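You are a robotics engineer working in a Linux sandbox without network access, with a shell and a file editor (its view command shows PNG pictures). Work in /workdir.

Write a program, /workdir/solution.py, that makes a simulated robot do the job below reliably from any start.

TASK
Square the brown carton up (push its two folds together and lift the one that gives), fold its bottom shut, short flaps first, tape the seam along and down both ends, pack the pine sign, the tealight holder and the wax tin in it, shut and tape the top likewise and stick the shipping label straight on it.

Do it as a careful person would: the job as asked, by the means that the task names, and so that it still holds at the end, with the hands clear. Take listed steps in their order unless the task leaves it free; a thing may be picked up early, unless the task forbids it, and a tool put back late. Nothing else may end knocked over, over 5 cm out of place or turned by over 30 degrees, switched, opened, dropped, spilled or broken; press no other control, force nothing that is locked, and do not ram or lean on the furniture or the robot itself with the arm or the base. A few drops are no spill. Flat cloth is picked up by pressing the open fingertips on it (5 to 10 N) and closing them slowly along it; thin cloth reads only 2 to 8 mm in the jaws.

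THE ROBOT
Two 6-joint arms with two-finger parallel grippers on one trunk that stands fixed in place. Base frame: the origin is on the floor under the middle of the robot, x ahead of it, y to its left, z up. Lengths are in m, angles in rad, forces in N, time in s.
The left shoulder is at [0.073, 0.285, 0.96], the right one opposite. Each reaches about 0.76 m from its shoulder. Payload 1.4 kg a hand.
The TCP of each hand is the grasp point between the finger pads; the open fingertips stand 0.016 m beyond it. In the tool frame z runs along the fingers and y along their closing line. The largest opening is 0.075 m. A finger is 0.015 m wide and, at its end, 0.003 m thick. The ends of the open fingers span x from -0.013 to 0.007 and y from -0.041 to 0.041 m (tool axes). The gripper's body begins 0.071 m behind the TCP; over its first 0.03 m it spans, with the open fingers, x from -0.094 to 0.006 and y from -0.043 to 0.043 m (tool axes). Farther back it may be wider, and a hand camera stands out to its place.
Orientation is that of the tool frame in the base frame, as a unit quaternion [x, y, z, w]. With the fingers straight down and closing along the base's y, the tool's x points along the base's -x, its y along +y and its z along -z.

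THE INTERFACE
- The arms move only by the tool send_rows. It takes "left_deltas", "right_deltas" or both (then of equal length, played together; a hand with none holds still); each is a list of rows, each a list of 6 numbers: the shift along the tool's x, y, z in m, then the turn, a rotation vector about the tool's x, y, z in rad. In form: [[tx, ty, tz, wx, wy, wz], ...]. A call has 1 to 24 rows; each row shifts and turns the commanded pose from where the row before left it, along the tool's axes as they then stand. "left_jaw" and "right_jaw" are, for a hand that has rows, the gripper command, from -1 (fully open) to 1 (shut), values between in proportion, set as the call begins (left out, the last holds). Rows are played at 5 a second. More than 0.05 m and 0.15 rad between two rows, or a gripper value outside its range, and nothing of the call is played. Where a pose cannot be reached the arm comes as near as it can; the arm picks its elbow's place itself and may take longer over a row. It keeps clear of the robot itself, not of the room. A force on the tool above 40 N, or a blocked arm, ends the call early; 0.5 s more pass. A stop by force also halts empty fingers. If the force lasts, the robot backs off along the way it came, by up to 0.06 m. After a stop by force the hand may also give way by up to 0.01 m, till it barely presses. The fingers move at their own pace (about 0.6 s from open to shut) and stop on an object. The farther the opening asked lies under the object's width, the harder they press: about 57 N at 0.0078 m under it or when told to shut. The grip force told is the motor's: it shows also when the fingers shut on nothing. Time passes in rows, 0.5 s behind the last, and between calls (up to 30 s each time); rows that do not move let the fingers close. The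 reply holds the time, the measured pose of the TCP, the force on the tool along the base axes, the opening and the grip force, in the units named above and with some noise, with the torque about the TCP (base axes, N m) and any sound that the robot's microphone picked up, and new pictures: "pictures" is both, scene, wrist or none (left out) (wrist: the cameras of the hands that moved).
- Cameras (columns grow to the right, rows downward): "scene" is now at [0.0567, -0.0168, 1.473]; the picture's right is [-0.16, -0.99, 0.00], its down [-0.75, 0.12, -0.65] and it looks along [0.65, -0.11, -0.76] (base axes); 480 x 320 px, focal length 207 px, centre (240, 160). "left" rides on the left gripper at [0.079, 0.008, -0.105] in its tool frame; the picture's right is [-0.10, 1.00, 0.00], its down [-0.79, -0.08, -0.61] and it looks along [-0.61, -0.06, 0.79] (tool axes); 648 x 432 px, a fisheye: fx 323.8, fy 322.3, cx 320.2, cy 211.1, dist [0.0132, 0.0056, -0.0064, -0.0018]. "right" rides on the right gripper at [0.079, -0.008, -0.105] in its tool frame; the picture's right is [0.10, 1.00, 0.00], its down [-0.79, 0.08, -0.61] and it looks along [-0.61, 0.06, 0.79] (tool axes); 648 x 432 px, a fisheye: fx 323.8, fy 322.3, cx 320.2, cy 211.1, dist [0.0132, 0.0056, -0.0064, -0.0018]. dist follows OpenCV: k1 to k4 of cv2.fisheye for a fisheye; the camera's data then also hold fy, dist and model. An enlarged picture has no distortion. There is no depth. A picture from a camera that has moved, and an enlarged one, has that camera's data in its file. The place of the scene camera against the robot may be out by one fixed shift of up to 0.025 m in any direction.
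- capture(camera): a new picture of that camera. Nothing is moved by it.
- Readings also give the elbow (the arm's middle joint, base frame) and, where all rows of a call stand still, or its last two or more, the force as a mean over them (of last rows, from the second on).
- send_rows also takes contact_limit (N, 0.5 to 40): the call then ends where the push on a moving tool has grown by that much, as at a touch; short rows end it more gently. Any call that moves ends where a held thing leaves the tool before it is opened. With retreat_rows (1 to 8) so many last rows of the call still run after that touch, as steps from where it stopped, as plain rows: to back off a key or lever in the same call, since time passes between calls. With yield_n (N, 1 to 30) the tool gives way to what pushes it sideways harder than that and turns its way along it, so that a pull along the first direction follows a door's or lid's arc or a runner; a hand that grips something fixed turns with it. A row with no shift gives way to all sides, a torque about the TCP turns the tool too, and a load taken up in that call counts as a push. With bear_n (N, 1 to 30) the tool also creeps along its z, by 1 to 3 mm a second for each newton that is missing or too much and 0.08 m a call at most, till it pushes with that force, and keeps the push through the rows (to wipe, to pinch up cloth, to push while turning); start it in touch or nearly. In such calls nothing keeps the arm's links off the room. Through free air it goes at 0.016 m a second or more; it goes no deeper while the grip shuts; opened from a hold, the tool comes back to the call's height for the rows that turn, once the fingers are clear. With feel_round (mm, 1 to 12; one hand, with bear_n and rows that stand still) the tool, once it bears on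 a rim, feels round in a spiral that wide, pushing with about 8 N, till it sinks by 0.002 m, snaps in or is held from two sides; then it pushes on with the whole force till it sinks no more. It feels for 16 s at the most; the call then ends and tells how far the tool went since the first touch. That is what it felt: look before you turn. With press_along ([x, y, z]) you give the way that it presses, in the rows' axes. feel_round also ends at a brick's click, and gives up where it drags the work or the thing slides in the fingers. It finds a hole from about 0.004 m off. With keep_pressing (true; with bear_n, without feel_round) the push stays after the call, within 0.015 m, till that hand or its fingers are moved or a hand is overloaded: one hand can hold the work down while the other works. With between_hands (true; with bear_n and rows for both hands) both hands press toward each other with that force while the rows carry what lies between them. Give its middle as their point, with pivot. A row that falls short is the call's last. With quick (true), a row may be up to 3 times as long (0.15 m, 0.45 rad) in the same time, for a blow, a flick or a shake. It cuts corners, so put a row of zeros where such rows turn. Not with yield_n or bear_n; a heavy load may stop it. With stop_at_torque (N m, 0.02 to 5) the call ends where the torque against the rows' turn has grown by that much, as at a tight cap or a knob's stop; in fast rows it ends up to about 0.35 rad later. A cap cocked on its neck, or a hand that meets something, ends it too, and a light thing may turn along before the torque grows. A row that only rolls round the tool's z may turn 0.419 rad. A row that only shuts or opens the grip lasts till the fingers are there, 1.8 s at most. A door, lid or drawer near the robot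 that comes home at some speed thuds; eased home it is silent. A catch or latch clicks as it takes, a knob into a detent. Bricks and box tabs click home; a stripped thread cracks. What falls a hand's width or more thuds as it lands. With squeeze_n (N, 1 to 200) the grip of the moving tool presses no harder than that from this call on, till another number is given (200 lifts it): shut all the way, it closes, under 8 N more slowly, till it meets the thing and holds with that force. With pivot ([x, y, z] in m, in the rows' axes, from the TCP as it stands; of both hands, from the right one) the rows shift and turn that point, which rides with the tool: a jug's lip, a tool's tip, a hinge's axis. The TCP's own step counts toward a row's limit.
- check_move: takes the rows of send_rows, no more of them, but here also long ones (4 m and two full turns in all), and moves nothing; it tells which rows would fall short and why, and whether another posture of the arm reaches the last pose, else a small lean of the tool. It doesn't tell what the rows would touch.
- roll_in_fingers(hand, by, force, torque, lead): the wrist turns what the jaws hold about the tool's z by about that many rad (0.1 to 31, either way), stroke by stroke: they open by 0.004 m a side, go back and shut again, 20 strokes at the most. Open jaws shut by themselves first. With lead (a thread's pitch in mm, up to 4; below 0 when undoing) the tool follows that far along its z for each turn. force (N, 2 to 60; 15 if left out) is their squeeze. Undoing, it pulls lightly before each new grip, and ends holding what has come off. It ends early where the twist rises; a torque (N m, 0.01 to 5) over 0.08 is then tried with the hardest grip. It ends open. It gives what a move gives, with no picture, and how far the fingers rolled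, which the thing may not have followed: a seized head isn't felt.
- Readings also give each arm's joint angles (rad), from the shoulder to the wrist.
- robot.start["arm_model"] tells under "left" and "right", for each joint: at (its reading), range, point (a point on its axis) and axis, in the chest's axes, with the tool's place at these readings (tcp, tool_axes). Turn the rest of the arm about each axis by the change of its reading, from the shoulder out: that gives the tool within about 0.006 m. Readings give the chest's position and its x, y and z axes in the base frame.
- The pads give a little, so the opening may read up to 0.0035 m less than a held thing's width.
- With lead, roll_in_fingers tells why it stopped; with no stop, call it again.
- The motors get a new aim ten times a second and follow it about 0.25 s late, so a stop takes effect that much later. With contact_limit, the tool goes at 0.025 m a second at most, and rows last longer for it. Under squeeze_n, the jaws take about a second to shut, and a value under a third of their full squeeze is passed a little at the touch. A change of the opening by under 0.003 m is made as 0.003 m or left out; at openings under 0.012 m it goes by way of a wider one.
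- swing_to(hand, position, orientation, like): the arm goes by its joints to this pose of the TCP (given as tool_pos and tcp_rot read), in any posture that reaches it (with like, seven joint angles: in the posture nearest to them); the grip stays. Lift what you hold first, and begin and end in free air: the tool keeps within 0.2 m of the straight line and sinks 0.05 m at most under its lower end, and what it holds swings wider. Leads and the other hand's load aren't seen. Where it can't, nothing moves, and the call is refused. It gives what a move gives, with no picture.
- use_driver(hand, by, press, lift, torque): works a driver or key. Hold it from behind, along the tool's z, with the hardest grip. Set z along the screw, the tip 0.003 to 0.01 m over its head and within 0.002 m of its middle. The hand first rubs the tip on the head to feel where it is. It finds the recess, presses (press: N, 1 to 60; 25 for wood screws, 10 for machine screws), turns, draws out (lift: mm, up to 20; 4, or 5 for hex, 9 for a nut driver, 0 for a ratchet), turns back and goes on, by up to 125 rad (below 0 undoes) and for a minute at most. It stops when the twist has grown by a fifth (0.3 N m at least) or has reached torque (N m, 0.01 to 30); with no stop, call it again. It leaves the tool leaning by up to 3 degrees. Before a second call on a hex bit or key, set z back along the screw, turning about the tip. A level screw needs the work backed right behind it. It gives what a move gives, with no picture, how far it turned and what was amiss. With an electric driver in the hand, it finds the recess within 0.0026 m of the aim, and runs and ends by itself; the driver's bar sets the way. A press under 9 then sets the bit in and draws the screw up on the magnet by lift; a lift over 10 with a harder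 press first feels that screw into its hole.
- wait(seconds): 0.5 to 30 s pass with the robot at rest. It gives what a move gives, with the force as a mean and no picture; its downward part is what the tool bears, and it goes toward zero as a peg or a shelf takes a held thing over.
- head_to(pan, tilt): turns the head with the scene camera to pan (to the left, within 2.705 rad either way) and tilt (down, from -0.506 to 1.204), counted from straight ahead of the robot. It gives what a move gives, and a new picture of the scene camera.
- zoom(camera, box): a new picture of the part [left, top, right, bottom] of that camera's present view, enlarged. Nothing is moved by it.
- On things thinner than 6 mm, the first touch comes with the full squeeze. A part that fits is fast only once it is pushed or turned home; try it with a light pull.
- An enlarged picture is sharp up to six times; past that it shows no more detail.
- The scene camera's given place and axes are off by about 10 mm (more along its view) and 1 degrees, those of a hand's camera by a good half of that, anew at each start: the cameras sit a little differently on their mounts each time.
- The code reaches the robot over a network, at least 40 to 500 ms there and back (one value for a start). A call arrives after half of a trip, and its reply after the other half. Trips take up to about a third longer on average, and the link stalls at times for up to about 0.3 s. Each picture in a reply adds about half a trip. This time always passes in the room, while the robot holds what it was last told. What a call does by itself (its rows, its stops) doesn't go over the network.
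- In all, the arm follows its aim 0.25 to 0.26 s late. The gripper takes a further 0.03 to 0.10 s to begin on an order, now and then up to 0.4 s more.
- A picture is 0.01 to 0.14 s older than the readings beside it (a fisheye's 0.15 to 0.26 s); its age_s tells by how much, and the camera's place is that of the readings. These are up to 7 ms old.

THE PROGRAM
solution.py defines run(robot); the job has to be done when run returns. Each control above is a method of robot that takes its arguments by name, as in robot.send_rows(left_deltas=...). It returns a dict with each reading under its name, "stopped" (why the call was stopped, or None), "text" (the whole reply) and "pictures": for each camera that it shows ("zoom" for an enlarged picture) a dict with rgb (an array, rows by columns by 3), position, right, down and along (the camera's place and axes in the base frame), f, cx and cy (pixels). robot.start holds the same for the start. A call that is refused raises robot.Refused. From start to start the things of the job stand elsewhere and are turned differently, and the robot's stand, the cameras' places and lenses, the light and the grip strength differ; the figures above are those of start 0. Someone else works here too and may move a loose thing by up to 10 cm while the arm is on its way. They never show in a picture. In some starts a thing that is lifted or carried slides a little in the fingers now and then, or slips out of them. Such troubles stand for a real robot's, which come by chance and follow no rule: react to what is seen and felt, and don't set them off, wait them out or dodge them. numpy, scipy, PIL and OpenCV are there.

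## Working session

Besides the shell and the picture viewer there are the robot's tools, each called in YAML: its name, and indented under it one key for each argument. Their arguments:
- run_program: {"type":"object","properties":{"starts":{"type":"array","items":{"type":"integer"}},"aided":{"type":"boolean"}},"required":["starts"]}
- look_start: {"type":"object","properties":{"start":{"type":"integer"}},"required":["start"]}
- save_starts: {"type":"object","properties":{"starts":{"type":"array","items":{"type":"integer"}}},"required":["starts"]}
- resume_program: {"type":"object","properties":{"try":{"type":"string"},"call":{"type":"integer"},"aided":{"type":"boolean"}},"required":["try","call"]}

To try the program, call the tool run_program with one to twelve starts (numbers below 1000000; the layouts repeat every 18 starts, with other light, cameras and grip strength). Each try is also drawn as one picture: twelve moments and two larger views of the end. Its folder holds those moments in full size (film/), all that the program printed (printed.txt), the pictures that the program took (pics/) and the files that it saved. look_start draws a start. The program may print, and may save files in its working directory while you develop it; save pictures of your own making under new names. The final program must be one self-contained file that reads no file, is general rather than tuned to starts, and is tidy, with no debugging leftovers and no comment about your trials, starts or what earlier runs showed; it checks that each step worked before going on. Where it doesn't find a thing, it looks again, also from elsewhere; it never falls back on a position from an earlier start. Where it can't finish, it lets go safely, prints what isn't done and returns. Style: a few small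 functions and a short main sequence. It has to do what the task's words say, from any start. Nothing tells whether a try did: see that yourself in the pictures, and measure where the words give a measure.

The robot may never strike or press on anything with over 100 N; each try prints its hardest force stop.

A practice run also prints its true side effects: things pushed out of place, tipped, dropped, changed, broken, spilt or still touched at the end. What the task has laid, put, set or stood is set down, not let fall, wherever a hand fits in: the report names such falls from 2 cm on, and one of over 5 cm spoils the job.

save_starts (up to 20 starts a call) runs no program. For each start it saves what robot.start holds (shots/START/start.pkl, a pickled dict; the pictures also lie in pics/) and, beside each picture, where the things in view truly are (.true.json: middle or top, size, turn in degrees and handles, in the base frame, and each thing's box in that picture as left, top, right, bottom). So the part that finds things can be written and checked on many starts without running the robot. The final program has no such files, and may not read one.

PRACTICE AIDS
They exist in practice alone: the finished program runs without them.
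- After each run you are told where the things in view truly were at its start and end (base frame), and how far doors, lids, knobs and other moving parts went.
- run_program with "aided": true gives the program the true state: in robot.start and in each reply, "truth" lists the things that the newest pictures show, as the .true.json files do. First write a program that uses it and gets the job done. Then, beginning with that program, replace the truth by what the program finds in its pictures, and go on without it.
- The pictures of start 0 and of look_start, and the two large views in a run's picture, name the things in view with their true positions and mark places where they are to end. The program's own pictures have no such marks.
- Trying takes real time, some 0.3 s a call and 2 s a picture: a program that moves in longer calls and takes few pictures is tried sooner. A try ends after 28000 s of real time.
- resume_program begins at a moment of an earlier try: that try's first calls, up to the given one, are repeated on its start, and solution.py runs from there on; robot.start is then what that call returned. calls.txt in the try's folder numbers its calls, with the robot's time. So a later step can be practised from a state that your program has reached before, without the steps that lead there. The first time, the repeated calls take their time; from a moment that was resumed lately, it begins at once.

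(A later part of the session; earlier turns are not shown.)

run_program:
  starts: [1,3,7,9,11,14,16,4]
  aided: true

```text
start 1: the program ran to its end; ended at 299 s after 177 calls; force stops 0; side effects: none; picture: runs/133_start1/film.png
truly, at the start (base frame, m): pine sign middle [0.591, -0.479, 0.764], turned -143.0 degrees; brown carton inside top [0.385, 0.045, 0.818], turned -90.0 degrees; tealight holder middle [0.481, -0.409, 0.775], turned -149.0 degrees; wax tin middle [0.562, -0.354, 0.769], turned -145.0 degrees; shipping label middle [0.505, 0.407, 0.83], turned -90.0 degrees; brown carton left bottom flap middle [0.345, 0.075, 0.748], turned to 0.0 degrees (shut 90.0, open 0.0); brown carton front bottom flap middle [0.341, 0.045, 0.742], turned to 0.0 degrees (shut 90.0, open 0.0); brown carton left wall middle [0.43, 0.075, 0.748], turned to 2.0 degrees (shut 90.0, open 0.0); red tape gun middle [0.434, 0.267, 0.784], turned 0.0 degrees; brown carton left top flap middle [0.515, 0.075, 0.748], turned to 0.0 degrees (shut 90.0, open 0.0); brown carton back bottom flap middle [0.341, -0.105, 0.751], turned to 0.0 degrees (shut 90.0, open 0.0); brown carton front top flap middle [0.519, 0.045, 0.742], turned to 0.0 degrees (shut 90.0, open 0.0); brown carton back wall middle [0.43, -0.105, 0.751], turned to 178.0 degrees (shut 90.0, open 0.0); brown carton right bottom flap middle [0.345, -0.135, 0.744], turned to -0.0 degrees (shut 90.0, open 0.0); black work board middle [0.44, 0.335, 0.747], turned -90.0 degrees; brown carton right wall middle [0.43, -0.135, 0.744], turned to 2.0 degrees (shut 90.0, open 0.0)
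truly, at the end (base frame, m): brown carton middle [0.313, 0.04, 0.866], turned -90.0 degrees; pine sign middle [0.591, -0.479, 0.764], turned -143.0 degrees; brown carton inside top [0.389, 0.04, 0.911], turned -90.0 degrees; tealight holder middle [0.481, -0.409, 0.775], turned -149.0 degrees; wax tin middle [0.562, -0.354, 0.769], turned -145.0 degrees; shipping label middle [0.505, 0.407, 0.83], turned -90.0 degrees; brown carton left bottom flap middle [0.389, 0.107, 0.911], turned to 93.9 degrees (shut 90.0, open 0.0); brown carton right bottom flap middle [0.39, -0.03, 0.91], turned to 95.2 degrees (shut 90.0, open 0.0); brown carton left wall middle [0.39, 0.145, 0.866], turned to 88.9 degrees (shut 90.0, open 0.0); brown carton right wall middle [0.389, -0.068, 0.866], turned to 88.9 degrees (shut 90.0, open 0.0); brown carton front bottom flap middle [0.312, 0.04, 0.955], turned to -1.4 degrees (shut 90.0, open 0.0); brown carton back bottom flap middle [0.471, 0.037, 0.955], turned to -6.6 degrees (shut 90.0, open 0.0); brown carton back wall middle [0.466, 0.037, 0.866], turned to 91.1 degrees (shut 90.0, open 0.0); brown carton left top flap middle [0.39, 0.145, 0.782], turned to -0.1 degrees (shut 90.0, open 0.0); brown carton right top flap middle [0.389, -0.068, 0.782], turned to 0.2 degrees (shut 90.0, open 0.0); brown carton front top flap middle [0.313, 0.04, 0.778], turned to 0.5 degrees (shut 90.0, open 0.0)
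truly, parts that move: brown carton left bottom flap turns from 90 (shut) to 0 (open) degrees: 0 at the start, -43.8 to 172 on the way, 93.9 at the end; brown carton front bottom flap turns from 90 (shut) to 0 (open) degrees: 0 at the start, -1.5 to 1.3 on the way, -1.4 at the end; brown carton left wall turns from 90 (shut) to 0 (open) degrees: 2 at the start, 2 to 135 on the way, 88.9 at the end; brown carton left top flap turns from 90 (shut) to 0 (open) degrees: 0 at the start, -0.1 to 0 on the way, -0.1 at the end; brown carton back bottom flap turns from 90 (shut) to 0 (open) degrees: 0 at the start, -14.2 to 0.2 on the way, -6.6 at the end; brown carton front top flap turns from 90 (shut) to 0 (open) degrees: 0 at the start, 0 to 1.3 on the way, 0.5 at the end; brown carton back wall turns from 90 (shut) to 0 (open) degrees: 178 at the start, 45 to 178 on the way, 91.1 at the end; brown carton right bottom flap turns from 90 (shut) to 0 (open) degrees: -0 at the start, -43.8 to 172 on the way, 95.2 at the end
#108 T turn_to>slide: the carton does not stay where it is slid to
DONE to step 5 #176

start 3: the program ran to its end; ended at 250 s after 137 calls; force stops 0; side effects: none; picture: runs/133_start3/film.png
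truly, at the start (base frame, m): pine sign middle [0.529, -0.335, 0.764], turned -68.0 degrees; brown carton inside top [0.348, 0.069, 0.818], turned -96.0 degrees; tealight holder middle [0.433, -0.423, 0.775], turned -74.0 degrees; wax tin middle [0.399, -0.331, 0.769], turned -70.0 degrees; shipping label middle [0.569, 0.495, 0.83], turned -93.0 degrees; brown carton back bottom flap middle [0.289, -0.076, 0.751], turned to 0.0 degrees (shut 90.0, open 0.0); brown carton left bottom flap middle [0.311, 0.103, 0.748], turned to 0.0 degrees (shut 90.0, open 0.0); brown carton front bottom flap middle [0.304, 0.074, 0.742], turned to 0.0 degrees (shut 90.0, open 0.0); brown carton back wall middle [0.378, -0.084, 0.751], turned to 178.0 degrees (shut 90.0, open 0.0); brown carton left wall middle [0.396, 0.095, 0.748], turned to 2.0 degrees (shut 90.0, open 0.0); brown carton back top flap middle [0.466, -0.093, 0.751], turned to 0.0 degrees (shut 90.0, open 0.0); brown carton left top flap middle [0.48, 0.086, 0.748], turned to 0.0 degrees (shut 90.0, open 0.0); brown carton front top flap middle [0.481, 0.056, 0.742], turned to 0.0 degrees (shut 90.0, open 0.0); red work board middle [0.463, -0.359, 0.747], turned -70.0 degrees; carton leaflet middle [0.689, 0.014, 0.873], turned -91.0 degrees; red tape gun middle [0.491, 0.358, 0.784], turned -3.0 degrees
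truly, at the end (base frame, m): pine sign middle [0.544, -0.365, 0.764], turned -75.0 degrees; brown carton inside top [0.341, -0.096, 0.818], turned -85.0 degrees; tealight holder middle [0.439, -0.441, 0.775], turned -81.0 degrees; wax tin middle [0.417, -0.346, 0.769], turned -77.0 degrees; shipping label middle [0.569, 0.495, 0.83], turned -93.0 degrees; brown carton back wall middle [0.385, -0.087, 0.895], turned to 88.1 degrees (shut 90.0, open 0.0); brown carton back top flap middle [0.474, -0.079, 0.895], turned to 0.0 degrees (shut 90.0, open 0.0); brown carton back bottom flap middle [0.297, -0.095, 0.895], turned to 0.0 degrees (shut 90.0, open 0.0); brown carton right wall middle [0.395, -0.196, 0.819], turned to 91.9 degrees (shut 90.0, open 0.0); brown carton right top flap middle [0.48, -0.187, 0.818], turned to 1.3 degrees (shut 90.0, open 0.0); brown carton right bottom flap middle [0.311, -0.203, 0.819], turned to 0.2 degrees (shut 90.0, open 0.0); brown carton left wall middle [0.376, 0.017, 0.819], turned to 91.9 degrees (shut 90.0, open 0.0); brown carton left bottom flap middle [0.292, 0.01, 0.819], turned to 0.0 degrees (shut 90.0, open 0.0); brown carton left top flap middle [0.461, 0.025, 0.819], turned to 0.0 degrees (shut 90.0, open 0.0); brown carton front top flap middle [0.474, -0.084, 0.742], turned to 0.7 degrees (shut 90.0, open 0.0); brown carton front bottom flap middle [0.297, -0.1, 0.742], turned to 1.1 degrees (shut 90.0, open 0.0)
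truly, parts that move: brown carton back bottom flap turns from 90 (shut) to 0 (open) degrees: 0 at the start, 0 to 0 on the way, 0 at the end; brown carton left bottom flap turns from 90 (shut) to 0 (open) degrees: 0 at the start, 0 to 0 on the way, 0 at the end; brown carton front bottom flap turns from 90 (shut) to 0 (open) degrees: 0 at the start, 0 to 1.3 on the way, 1.1 at the end; brown carton back wall turns from 90 (shut) to 0 (open) degrees: 178 at the start, 45 to 178 on the way, 88.1 at the end; brown carton left wall turns from 90 (shut) to 0 (open) degrees: 2 at the start, 2 to 135 on the way, 91.9 at the end; brown carton back top flap turns from 90 (shut) to 0 (open) degrees: 0 at the start, 0 to 0 on the way, 0 at the end; brown carton left top flap turns from 90 (shut) to 0 (open) degrees: 0 at the start, 0 to 0 on the way, 0 at the end; brown carton front top flap turns from 90 (shut) to 0 (open) degrees: 0 at the start, 0 to 0.7 on the way, 0.7 at the end
#103 T turn_to>slide: the carton does not stay where it is slid to
#135 T turn_to>stand_up: the flap is not between the fingers
FAILED step 3 #136

start 7: the program ran to its end; ended at 219 s after 121 calls; force stops 0; side effects: order carton is still touched; picture: runs/133_start7/film.png
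truly, at the start (base frame, m): pine sign middle [0.495, -0.566, 0.764], turned 175.0 degrees; brown carton inside top [0.409, -0.025, 0.818], turned -86.0 degrees; tealight holder middle [0.461, -0.44, 0.775], turned 169.0 degrees; wax tin middle [0.558, -0.453, 0.769], turned 173.0 degrees; shipping label middle [0.563, 0.333, 0.83], turned -93.0 degrees; brown carton left bottom flap middle [0.367, 0.003, 0.748], turned to 0.0 degrees (shut 90.0, open 0.0); brown carton front bottom flap middle [0.365, -0.028, 0.742], turned to 0.0 degrees (shut 90.0, open 0.0); brown carton left wall middle [0.452, 0.008, 0.748], turned to 2.0 degrees (shut 90.0, open 0.0); red tape gun middle [0.484, 0.197, 0.784], turned -3.0 degrees; brown carton back bottom flap middle [0.375, -0.177, 0.751], turned to 0.0 degrees (shut 90.0, open 0.0); brown carton left top flap middle [0.537, 0.014, 0.748], turned to 0.0 degrees (shut 90.0, open 0.0); brown carton front top flap middle [0.543, -0.016, 0.742], turned to 0.0 degrees (shut 90.0, open 0.0); brown carton right bottom flap middle [0.381, -0.207, 0.744], turned to -0.0 degrees (shut 90.0, open 0.0); brown carton back wall middle [0.464, -0.171, 0.751], turned to 178.0 degrees (shut 90.0, open 0.0); black work board middle [0.494, 0.264, 0.747], turned -93.0 degrees; red work board middle [0.504, -0.496, 0.747], turned 173.0 degrees
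truly, at the end (base frame, m): brown carton middle [0.18, -0.041, 0.819], turned -90.0 degrees; pine sign middle [0.495, -0.566, 0.764], turned 175.0 degrees; brown carton inside top [0.231, -0.042, 0.892], turned -90.0 degrees; tealight holder middle [0.461, -0.44, 0.775], turned 169.0 degrees; wax tin middle [0.558, -0.453, 0.769], turned 173.0 degrees; shipping label middle [0.563, 0.333, 0.83], turned -93.0 degrees; brown carton right bottom flap middle [0.21, -0.167, 0.927], turned to 0.0 degrees (shut 90.0, open 0.0); red tape gun middle [0.393, 0.352, 0.784], turned -81.0 degrees; brown carton right wall middle [0.246, -0.167, 0.85], turned to 75.7 degrees (shut 90.0, open 0.0); red work board middle [0.504, -0.496, 0.747], turned 173.0 degrees; brown carton right top flap middle [0.282, -0.167, 0.773], turned to 0.3 degrees (shut 90.0, open 0.0); brown carton back bottom flap middle [0.284, -0.079, 0.965], turned to -9.7 degrees (shut 90.0, open 0.0); brown carton back wall middle [0.315, -0.079, 0.882], turned to 104.3 degrees (shut 90.0, open 0.0); black work board middle [0.494, 0.264, 0.747], turned -93.0 degrees; brown carton left bottom flap middle [0.213, 0.047, 0.928], turned to -1.2 degrees (shut 90.0, open 0.0); brown carton front bottom flap middle [0.143, -0.041, 0.9], turned to 0.3 degrees (shut 90.0, open 0.0)
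truly, parts that move: brown carton left bottom flap turns from 90 (shut) to 0 (open) degrees: 0 at the start, -2.6 to 0 on the way, -1.2 at the end; brown carton front bottom flap turns from 90 (shut) to 0 (open) degrees: 0 at the start, 0 to 0.4 on the way, 0.3 at the end; brown carton left wall turns from 90 (shut) to 0 (open) degrees: 2 at the start, 2 to 135 on the way, 75.7 at the end; brown carton back bottom flap turns from 90 (shut) to 0 (open) degrees: 0 at the start, -24.4 to 1.3 on the way, -9.7 at the end; brown carton left top flap turns from 90 (shut) to 0 (open) degrees: 0 at the start, -1.2 to 0.3 on the way, 0.3 at the end; brown carton front top flap turns from 90 (shut) to 0 (open) degrees: 0 at the start, 0 to 1 on the way, 1 at the end; brown carton right bottom flap turns from 90 (shut) to 0 (open) degrees: -0 at the start, -0 to -0 on the way, 0 at the end; brown carton back wall turns from 90 (shut) to 0 (open) degrees: 178 at the start, 45 to 178 on the way, 104.3 at the end
#93 T turn_to>carton>find_carton: the carton is not found
#108 T ease_bottom>ease_short_flaps>approach>travel: the arm was stopped: stopped in row 21 (left hand): the arm was blocked (arm near the other arm); the commande
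#119 T take_stock>find_carton: the carton is not found
FAILED step 4 #120

start 9: the program ran to its end; ended at 232 s after 122 calls; force stops 0; side effects: none; picture: runs/133_start9/film.png
truly, at the start (base frame, m): pine sign middle [0.41, -0.355, 0.764], turned 16.0 degrees; brown carton inside top [0.332, -0.01, 0.818], turned -88.0 degrees; tealight holder middle [0.489, -0.459, 0.775], turned 10.0 degrees; wax tin middle [0.394, -0.484, 0.769], turned 14.0 degrees; shipping label middle [0.566, 0.392, 0.83], turned -89.0 degrees; brown carton left bottom flap middle [0.29, 0.019, 0.748], turned to 0.0 degrees (shut 90.0, open 0.0); brown carton back bottom flap middle [0.293, -0.161, 0.751], turned to 0.0 degrees (shut 90.0, open 0.0); brown carton back wall middle [0.381, -0.158, 0.751], turned to 178.0 degrees (shut 90.0, open 0.0); brown carton front bottom flap middle [0.288, -0.012, 0.742], turned to 0.0 degrees (shut 90.0, open 0.0); brown carton left wall middle [0.375, 0.022, 0.748], turned to 2.0 degrees (shut 90.0, open 0.0); brown carton back top flap middle [0.47, -0.155, 0.751], turned to 0.0 degrees (shut 90.0, open 0.0); brown carton left top flap middle [0.46, 0.024, 0.748], turned to 0.0 degrees (shut 90.0, open 0.0); brown carton front top flap middle [0.465, -0.006, 0.742], turned to 0.0 degrees (shut 90.0, open 0.0); red work board middle [0.428, -0.423, 0.747], turned 14.0 degrees; red tape gun middle [0.496, 0.252, 0.784], turned 1.0 degrees; carton leaflet middle [0.68, -0.112, 0.873], turned -88.0 degrees
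truly, at the end (base frame, m): brown carton middle [0.283, 0.014, 0.866], turned -88.0 degrees; pine sign middle [0.41, -0.355, 0.764], turned 16.0 degrees; brown carton inside top [0.36, 0.017, 0.911], turned -88.0 degrees; tealight holder middle [0.489, -0.459, 0.775], turned 10.0 degrees; wax tin middle [0.394, -0.484, 0.769], turned 14.0 degrees; shipping label middle [0.566, 0.392, 0.83], turned -89.0 degrees; brown carton left bottom flap middle [0.356, 0.107, 0.951], turned to -1.1 degrees (shut 90.0, open 0.0); brown carton back bottom flap middle [0.439, -0.015, 0.955], turned to -7.6 degrees (shut 90.0, open 0.0); brown carton front bottom flap middle [0.283, 0.014, 0.955], turned to 0.3 degrees (shut 90.0, open 0.0); brown carton right bottom flap middle [0.362, -0.106, 0.951], turned to 1.1 degrees (shut 90.0, open 0.0); brown carton left wall middle [0.356, 0.106, 0.866], turned to 76.8 degrees (shut 90.0, open 0.0); brown carton back wall middle [0.434, -0.015, 0.866], turned to 103.2 degrees (shut 90.0, open 0.0); brown carton right wall middle [0.362, -0.107, 0.866], turned to 76.8 degrees (shut 90.0, open 0.0); brown carton left top flap middle [0.356, 0.107, 0.782], turned to -1.1 degrees (shut 90.0, open 0.0); brown carton back top flap middle [0.433, -0.015, 0.778], turned to 1.4 degrees (shut 90.0, open 0.0); brown carton front top flap middle [0.284, 0.014, 0.778], turned to 0.9 degrees (shut 90.0, open 0.0)
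truly, parts that move: brown carton left bottom flap turns from 90 (shut) to 0 (open) degrees: 0 at the start, -1.5 to 0 on the way, -1.1 at the end; brown carton back bottom flap turns from 90 (shut) to 0 (open) degrees: 0 at the start, -21.4 to 0.8 on the way, -7.6 at the end; brown carton back wall turns from 90 (shut) to 0 (open) degrees: 178 at the start, 45 to 178 on the way, 103.2 at the end; brown carton front bottom flap turns from 90 (shut) to 0 (open) degrees: 0 at the start, 0 to 0.3 on the way, 0.3 at the end; brown carton left wall turns from 90 (shut) to 0 (open) degrees: 2 at the start, 2 to 135 on the way, 76.8 at the end; brown carton back top flap turns from 90 (shut) to 0 (open) degrees: 0 at the start, 0 to 2.7 on the way, 1.4 at the end; brown carton left top flap turns from 90 (shut) to 0 (open) degrees: 0 at the start, -1.1 to 0 on the way, -1.1 at the end; brown carton front top flap turns from 90 (shut) to 0 (open) degrees: 0 at the start, 0 to 5.4 on the way, 0.9 at the end
#115 T ease_bottom>ease_short_flaps>approach>travel: the arm was stopped: out of reach
#120 T let_go>park>travel>resume>_answer: it found no way there; nothing moved
FAILED step 4 #121

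start 11: the program ran to its end; ended at 241 s after 131 calls; force stops 0; side effects: none; picture: runs/133_start11/film.png
truly, at the start (base frame, m): pine sign middle [0.487, -0.344, 0.764], turned -94.0 degrees; brown carton inside top [0.356, 0.029, 0.818], turned -97.0 degrees; tealight holder middle [0.362, -0.38, 0.775], turned -100.0 degrees; wax tin middle [0.373, -0.283, 0.769], turned -96.0 degrees; shipping label middle [0.54, 0.426, 0.83], turned -86.0 degrees; brown carton left bottom flap middle [0.319, 0.064, 0.748], turned to 0.0 degrees (shut 90.0, open 0.0); brown carton front bottom flap middle [0.312, 0.035, 0.742], turned to 0.0 degrees (shut 90.0, open 0.0); brown carton left wall middle [0.404, 0.054, 0.748], turned to 2.0 degrees (shut 90.0, open 0.0); brown carton left top flap middle [0.488, 0.044, 0.748], turned to 0.0 degrees (shut 90.0, open 0.0); brown carton front top flap middle [0.488, 0.013, 0.742], turned to 0.0 degrees (shut 90.0, open 0.0); red work board middle [0.418, -0.336, 0.747], turned -96.0 degrees; red tape gun middle [0.479, 0.281, 0.784], turned 4.0 degrees; brown carton back bottom flap middle [0.294, -0.114, 0.751], turned to 0.0 degrees (shut 90.0, open 0.0); brown carton back wall middle [0.382, -0.125, 0.751], turned to 178.0 degrees (shut 90.0, open 0.0); brown carton right bottom flap middle [0.294, -0.145, 0.744], turned to -0.0 degrees (shut 90.0, open 0.0); black work board middle [0.481, 0.349, 0.747], turned -86.0 degrees
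truly, at the end (base frame, m): brown carton middle [0.305, 0.045, 0.866], turned -95.0 degrees; pine sign middle [0.487, -0.344, 0.764], turned -94.0 degrees; brown carton inside top [0.382, 0.039, 0.911], turned -95.0 degrees; tealight holder middle [0.362, -0.38, 0.775], turned -100.0 degrees; wax tin middle [0.373, -0.283, 0.769], turned -96.0 degrees; shipping label middle [0.54, 0.426, 0.83], turned -86.0 degrees; brown carton back bottom flap middle [0.46, 0.011, 0.955], turned to -7.8 degrees (shut 90.0, open 0.0); brown carton left bottom flap middle [0.39, 0.135, 0.951], turned to 0.2 degrees (shut 90.0, open 0.0); brown carton back wall middle [0.455, 0.012, 0.866], turned to 97.9 degrees (shut 90.0, open 0.0); brown carton right bottom flap middle [0.374, -0.061, 0.947], turned to 26.3 degrees (shut 90.0, open 0.0); brown carton front bottom flap middle [0.306, 0.045, 0.955], turned to 1.1 degrees (shut 90.0, open 0.0); brown carton left wall middle [0.39, 0.135, 0.866], turned to 82.1 degrees (shut 90.0, open 0.0); brown carton right wall middle [0.371, -0.078, 0.866], turned to 82.1 degrees (shut 90.0, open 0.0); brown carton back top flap middle [0.454, 0.012, 0.778], turned to 1.0 degrees (shut 90.0, open 0.0); brown carton right top flap middle [0.371, -0.078, 0.782], turned to 0.6 degrees (shut 90.0, open 0.0); brown carton left top flap middle [0.39, 0.135, 0.782], turned to -0.3 degrees (shut 90.0, open 0.0)
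truly, parts that move: brown carton left bottom flap turns from 90 (shut) to 0 (open) degrees: 0 at the start, -5.9 to 0.2 on the way, 0.2 at the end; brown carton front bottom flap turns from 90 (shut) to 0 (open) degrees: 0 at the start, 0 to 1.2 on the way, 1.1 at the end; brown carton left wall turns from 90 (shut) to 0 (open) degrees: 2 at the start, 2 to 135 on the way, 82.1 at the end; brown carton left top flap turns from 90 (shut) to 0 (open) degrees: 0 at the start, -0.3 to 0 on the way, -0.3 at the end; brown carton front top flap turns from 90 (shut) to 0 (open) degrees: 0 at the start, -0.3 to 5.5 on the way, 0.9 at the end; brown carton back bottom flap turns from 90 (shut) to 0 (open) degrees: 0 at the start, -20.5 to 0 on the way, -7.8 at the end; brown carton back wall turns from 90 (shut) to 0 (open) degrees: 178 at the start, 45 to 178 on the way, 97.9 at the end; brown carton right bottom flap turns from 90 (shut) to 0 (open) degrees: -0 at the start, -0 to 55.8 on the way, 26.3 at the end
#114 T ease_bottom>ease_short_flaps: a short flap is not between the fingers
#129 T ease_bottom>ease_short_flaps>approach>travel: the arm was stopped: stopped in row 24 (left hand): the arm was blocked (arm near the other arm); the commande
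FAILED step 4 #130

start 14: the program ran to its end; ended at 247 s after 128 calls; force stops 0; side effects: order carton left bottom is still touched; order carton back bottom is still touched; picture: runs/133_start14/film.png
truly, at the start (base frame, m): pine sign middle [0.267, -0.421, 0.764], turned 57.0 degrees; brown carton inside top [0.285, -0.005, 0.818], turned -90.0 degrees; tealight holder middle [0.394, -0.45, 0.775], turned 51.0 degrees; wax tin middle [0.337, -0.53, 0.769], turned 55.0 degrees; shipping label middle [0.405, 0.357, 0.83], turned -90.0 degrees; brown carton left bottom flap middle [0.245, 0.025, 0.748], turned to 0.0 degrees (shut 90.0, open 0.0); brown carton left wall middle [0.33, 0.025, 0.748], turned to 2.0 degrees (shut 90.0, open 0.0); brown carton front bottom flap middle [0.241, -0.005, 0.742], turned to 0.0 degrees (shut 90.0, open 0.0); brown carton left top flap middle [0.415, 0.025, 0.748], turned to 0.0 degrees (shut 90.0, open 0.0); brown carton front top flap middle [0.419, -0.005, 0.742], turned to 0.0 degrees (shut 90.0, open 0.0); brown carton right bottom flap middle [0.245, -0.185, 0.744], turned to -0.0 degrees (shut 90.0, open 0.0); brown carton back bottom flap middle [0.241, -0.155, 0.751], turned to 0.0 degrees (shut 90.0, open 0.0); red tape gun middle [0.333, 0.217, 0.784], turned 0.0 degrees; brown carton back wall middle [0.33, -0.155, 0.751], turned to 178.0 degrees (shut 90.0, open 0.0); red work board middle [0.324, -0.462, 0.747], turned 55.0 degrees; brown carton back top flap middle [0.419, -0.155, 0.751], turned to 0.0 degrees (shut 90.0, open 0.0)
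truly, at the end (base frame, m): brown carton middle [0.35, -0.15, 0.756], turned -118.0 degrees; pine sign middle [0.267, -0.421, 0.764], turned 57.0 degrees; brown carton inside top [0.319, -0.133, 0.838], turned -118.0 degrees; tealight holder middle [0.394, -0.45, 0.775], turned 51.0 degrees; wax tin middle [0.337, -0.53, 0.769], turned 55.0 degrees; shipping label middle [0.405, 0.357, 0.83], turned -90.0 degrees; brown carton back wall middle [0.348, -0.192, 0.904], turned to 104.5 degrees (shut 90.0, open 0.0); brown carton back bottom flap middle [0.271, -0.15, 0.915], turned to 0.2 degrees (shut 90.0, open 0.0); brown carton left bottom flap middle [0.326, -0.036, 0.842], turned to -1.8 degrees (shut 90.0, open 0.0); brown carton back top flap middle [0.426, -0.234, 0.893], turned to 0.0 degrees (shut 90.0, open 0.0); brown carton left wall middle [0.4, -0.077, 0.831], turned to 75.5 degrees (shut 90.0, open 0.0); brown carton right wall middle [0.298, -0.265, 0.829], turned to 75.5 degrees (shut 90.0, open 0.0); brown carton right bottom flap middle [0.224, -0.224, 0.84], turned to -0.0 degrees (shut 90.0, open 0.0); brown carton front bottom flap middle [0.272, -0.108, 0.768], turned to 0.9 degrees (shut 90.0, open 0.0); brown carton right top flap middle [0.372, -0.305, 0.819], turned to -0.0 degrees (shut 90.0, open 0.0); brown carton left top flap middle [0.474, -0.117, 0.82], turned to 1.1 degrees (shut 90.0, open 0.0)
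truly, parts that move: brown carton left bottom flap turns from 90 (shut) to 0 (open) degrees: 0 at the start, -2.7 to 0 on the way, -1.8 at the end; brown carton left wall turns from 90 (shut) to 0 (open) degrees: 2 at the start, 2 to 135 on the way, 75.5 at the end; brown carton front bottom flap turns from 90 (shut) to 0 (open) degrees: 0 at the start, 0 to 0.9 on the way, 0.9 at the end; brown carton left top flap turns from 90 (shut) to 0 (open) degrees: 0 at the start, 0 to 1.6 on the way, 1.1 at the end; brown carton front top flap turns from 90 (shut) to 0 (open) degrees: 0 at the start, -0.1 to 1.1 on the way, 1.1 at the end; brown carton right bottom flap turns from 90 (shut) to 0 (open) degrees: -0 at the start, -0 to -0 on the way, -0 at the end; brown carton back bottom flap turns from 90 (shut) to 0 (open) degrees: 0 at the start, -1.3 to 1.1 on the way, 0.2 at the end; brown carton back wall turns from 90 (shut) to 0 (open) degrees: 178 at the start, 45 to 178 on the way, 104.5 at the end
#93 T turn_to>stand_up: the arm was stopped: stopped in row 5 (left hand): the held thing left the tool; the commanded pose is now the
#126 T turn_to>stand_up: the arm was stopped: stopped in row 6 (left hand): the held thing left the tool; the commanded pose is now the
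FAILED step 3 #127

start 16: the program ran to its end; ended at 451 s after 216 calls; force stops 0; side effects: none; picture: runs/133_start16/film.png
truly, at the start (base frame, m): pine sign middle [0.4, -0.382, 0.764], turned 99.0 degrees; brown carton inside top [0.244, 0.075, 0.818], turned -77.0 degrees; tealight holder middle [0.512, -0.317, 0.775], turned 93.0 degrees; wax tin middle [0.525, -0.415, 0.769], turned 97.0 degrees; shipping label middle [0.441, 0.447, 0.83], turned -85.0 degrees; brown carton left wall middle [0.28, 0.115, 0.748], turned to 2.0 degrees (shut 90.0, open 0.0); brown carton left top flap middle [0.363, 0.134, 0.748], turned to 0.0 degrees (shut 90.0, open 0.0); brown carton front top flap middle [0.374, 0.106, 0.742], turned to 0.0 degrees (shut 90.0, open 0.0); brown carton left bottom flap middle [0.197, 0.095, 0.748], turned to 0.0 degrees (shut 90.0, open 0.0); brown carton front bottom flap middle [0.201, 0.065, 0.742], turned to 0.0 degrees (shut 90.0, open 0.0); brown carton back wall middle [0.322, -0.06, 0.751], turned to 178.0 degrees (shut 90.0, open 0.0); brown carton back top flap middle [0.408, -0.04, 0.751], turned to 0.0 degrees (shut 90.0, open 0.0); brown carton back bottom flap middle [0.235, -0.081, 0.751], turned to 0.0 degrees (shut 90.0, open 0.0); red tape gun middle [0.382, 0.302, 0.784], turned 5.0 degrees; carton leaflet middle [0.578, -0.021, 0.873], turned -90.0 degrees; black work board middle [0.382, 0.37, 0.747], turned -85.0 degrees
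truly, at the end (base frame, m): brown carton middle [0.319, -0.04, 0.742], turned -103.0 degrees; pine sign middle [0.406, -0.4, 0.764], turned 100.0 degrees; brown carton inside top [0.276, -0.03, 0.818], turned -103.0 degrees; tealight holder middle [0.516, -0.333, 0.775], turned 95.0 degrees; wax tin middle [0.53, -0.43, 0.769], turned 99.0 degrees; shipping label middle [0.441, 0.447, 0.83], turned -85.0 degrees; brown carton left wall middle [0.336, 0.035, 0.813], turned to 66.8 degrees (shut 90.0, open 0.0); brown carton right wall middle [0.289, -0.173, 0.812], turned to 66.8 degrees (shut 90.0, open 0.0); brown carton left top flap middle [0.419, 0.017, 0.813], turned to 0.0 degrees (shut 90.0, open 0.0); brown carton right bottom flap middle [0.206, -0.155, 0.811], turned to -1.4 degrees (shut 90.0, open 0.0); brown carton left bottom flap middle [0.253, 0.054, 0.813], turned to 0.5 degrees (shut 90.0, open 0.0); brown carton back wall middle [0.306, -0.098, 0.883], turned to 113.2 degrees (shut 90.0, open 0.0); brown carton right top flap middle [0.372, -0.191, 0.812], turned to 1.3 degrees (shut 90.0, open 0.0); brown carton back bottom flap middle [0.22, -0.078, 0.884], turned to -1.1 degrees (shut 90.0, open 0.0); brown carton back top flap middle [0.393, -0.117, 0.883], turned to 0.0 degrees (shut 90.0, open 0.0); brown carton front top flap middle [0.406, -0.06, 0.742], turned to 0.0 degrees (shut 90.0, open 0.0)
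truly, parts that move: brown carton left wall turns from 90 (shut) to 0 (open) degrees: 2 at the start, 2 to 135 on the way, 66.8 at the end; brown carton left top flap turns from 90 (shut) to 0 (open) degrees: 0 at the start, 0 to 0 on the way, 0 at the end; brown carton front top flap turns from 90 (shut) to 0 (open) degrees: 0 at the start, -0.1 to 0.2 on the way, 0 at the end; brown carton left bottom flap turns from 90 (shut) to 0 (open) degrees: 0 at the start, 0 to 2 on the way, 0.5 at the end; brown carton front bottom flap turns from 90 (shut) to 0 (open) degrees: 0 at the start, 0 to 0.3 on the way, 0.2 at the end; brown carton back wall turns from 90 (shut) to 0 (open) degrees: 178 at the start, 45 to 178 on the way, 113.2 at the end; brown carton back top flap turns from 90 (shut) to 0 (open) degrees: 0 at the start, 0 to 0 on the way, 0 at the end; brown carton back bottom flap turns from 90 (shut) to 0 (open) degrees: 0 at the start, -5 to 0 on the way, -1.1 at the end
#111 T turn_to>slide: the arm was stopped: out of reach
#214 T turn_to>slide: the arm was stopped: out of reach
FAILED step 3 #215

start 4: the program ran to its end; ended at 274 s after 123 calls; force stops 0; side effects: none; picture: runs/133_start4/film.png
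truly, at the start (base frame, m): pine sign middle [0.517, -0.491, 0.764], turned -33.0 degrees; brown carton inside top [0.453, -0.12, 0.818], turned -94.0 degrees; tealight holder middle [0.49, -0.618, 0.775], turned -39.0 degrees; wax tin middle [0.409, -0.562, 0.769], turned -35.0 degrees; shipping label middle [0.588, 0.34, 0.83], turned -95.0 degrees; brown carton left bottom flap middle [0.415, -0.087, 0.748], turned to 0.0 degrees (shut 90.0, open 0.0); brown carton front bottom flap middle [0.409, -0.117, 0.742], turned to 0.0 degrees (shut 90.0, open 0.0); brown carton left wall middle [0.499, -0.093, 0.748], turned to 2.0 degrees (shut 90.0, open 0.0); brown carton back bottom flap middle [0.399, -0.266, 0.751], turned to 0.0 degrees (shut 90.0, open 0.0); red work board middle [0.477, -0.548, 0.747], turned -35.0 degrees; brown carton right bottom flap middle [0.4, -0.297, 0.744], turned to -0.0 degrees (shut 90.0, open 0.0); brown carton left top flap middle [0.584, -0.099, 0.748], turned to 0.0 degrees (shut 90.0, open 0.0); brown carton back wall middle [0.487, -0.272, 0.751], turned to 178.0 degrees (shut 90.0, open 0.0); red tape gun middle [0.504, 0.207, 0.784], turned -5.0 degrees; black work board middle [0.516, 0.274, 0.747], turned -95.0 degrees
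truly, at the end (base frame, m): brown carton middle [0.431, 0.085, 0.753], turned -141.0 degrees; pine sign middle [0.517, -0.491, 0.764], turned -33.0 degrees; brown carton inside top [0.401, 0.114, 0.831], turned -141.0 degrees; tealight holder middle [0.49, -0.618, 0.775], turned -39.0 degrees; wax tin middle [0.409, -0.562, 0.769], turned -35.0 degrees; shipping label middle [0.588, 0.34, 0.83], turned -95.0 degrees; red tape gun middle [0.435, 0.412, 0.784], turned -78.0 degrees; red work board middle [0.477, -0.548, 0.747], turned -35.0 degrees; brown carton left bottom flap middle [0.446, 0.202, 0.838], turned to 0.0 degrees (shut 90.0, open 0.0); brown carton back bottom flap middle [0.346, 0.122, 0.904], turned to -0.8 degrees (shut 90.0, open 0.0); black work board middle [0.516, 0.274, 0.747], turned -95.0 degrees; brown carton front bottom flap middle [0.375, 0.154, 0.757], turned to 1.3 degrees (shut 90.0, open 0.0)
truly, parts that move: brown carton left bottom flap turns from 90 (shut) to 0 (open) degrees: 0 at the start, 0 to 0 on the way, 0 at the end; brown carton front bottom flap turns from 90 (shut) to 0 (open) degrees: 0 at the start, 0 to 1.3 on the way, 1.3 at the end; brown carton left wall turns from 90 (shut) to 0 (open) degrees: 2 at the start, 2 to 135 on the way, 77.1 at the end; brown carton back bottom flap turns from 90 (shut) to 0 (open) degrees: 0 at the start, -2.4 to 0 on the way, -0.8 at the end; brown carton right bottom flap turns from 90 (shut) to 0 (open) degrees: -0 at the start, -0 to -0 on the way, 0 at the end; brown carton left top flap turns from 90 (shut) to 0 (open) degrees: 0 at the start, 0 to 0 on the way, 0 at the end; brown carton back wall turns from 90 (shut) to 0 (open) degrees: 178 at the start, 45 to 178 on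 the way, 102.9 at the end; brown carton back top flap turns from 90 (shut) to 0 (open) degrees: 0 at the start, 0 to 0 on the way, 0 at the end
#112 T turn_to>stand_up: the arm was stopped: stopped in row 5 (left hand): the held thing left the tool; the commanded pose is now the
#121 T take_stock>board: the black board is not found
FAILED step 3 #122
```

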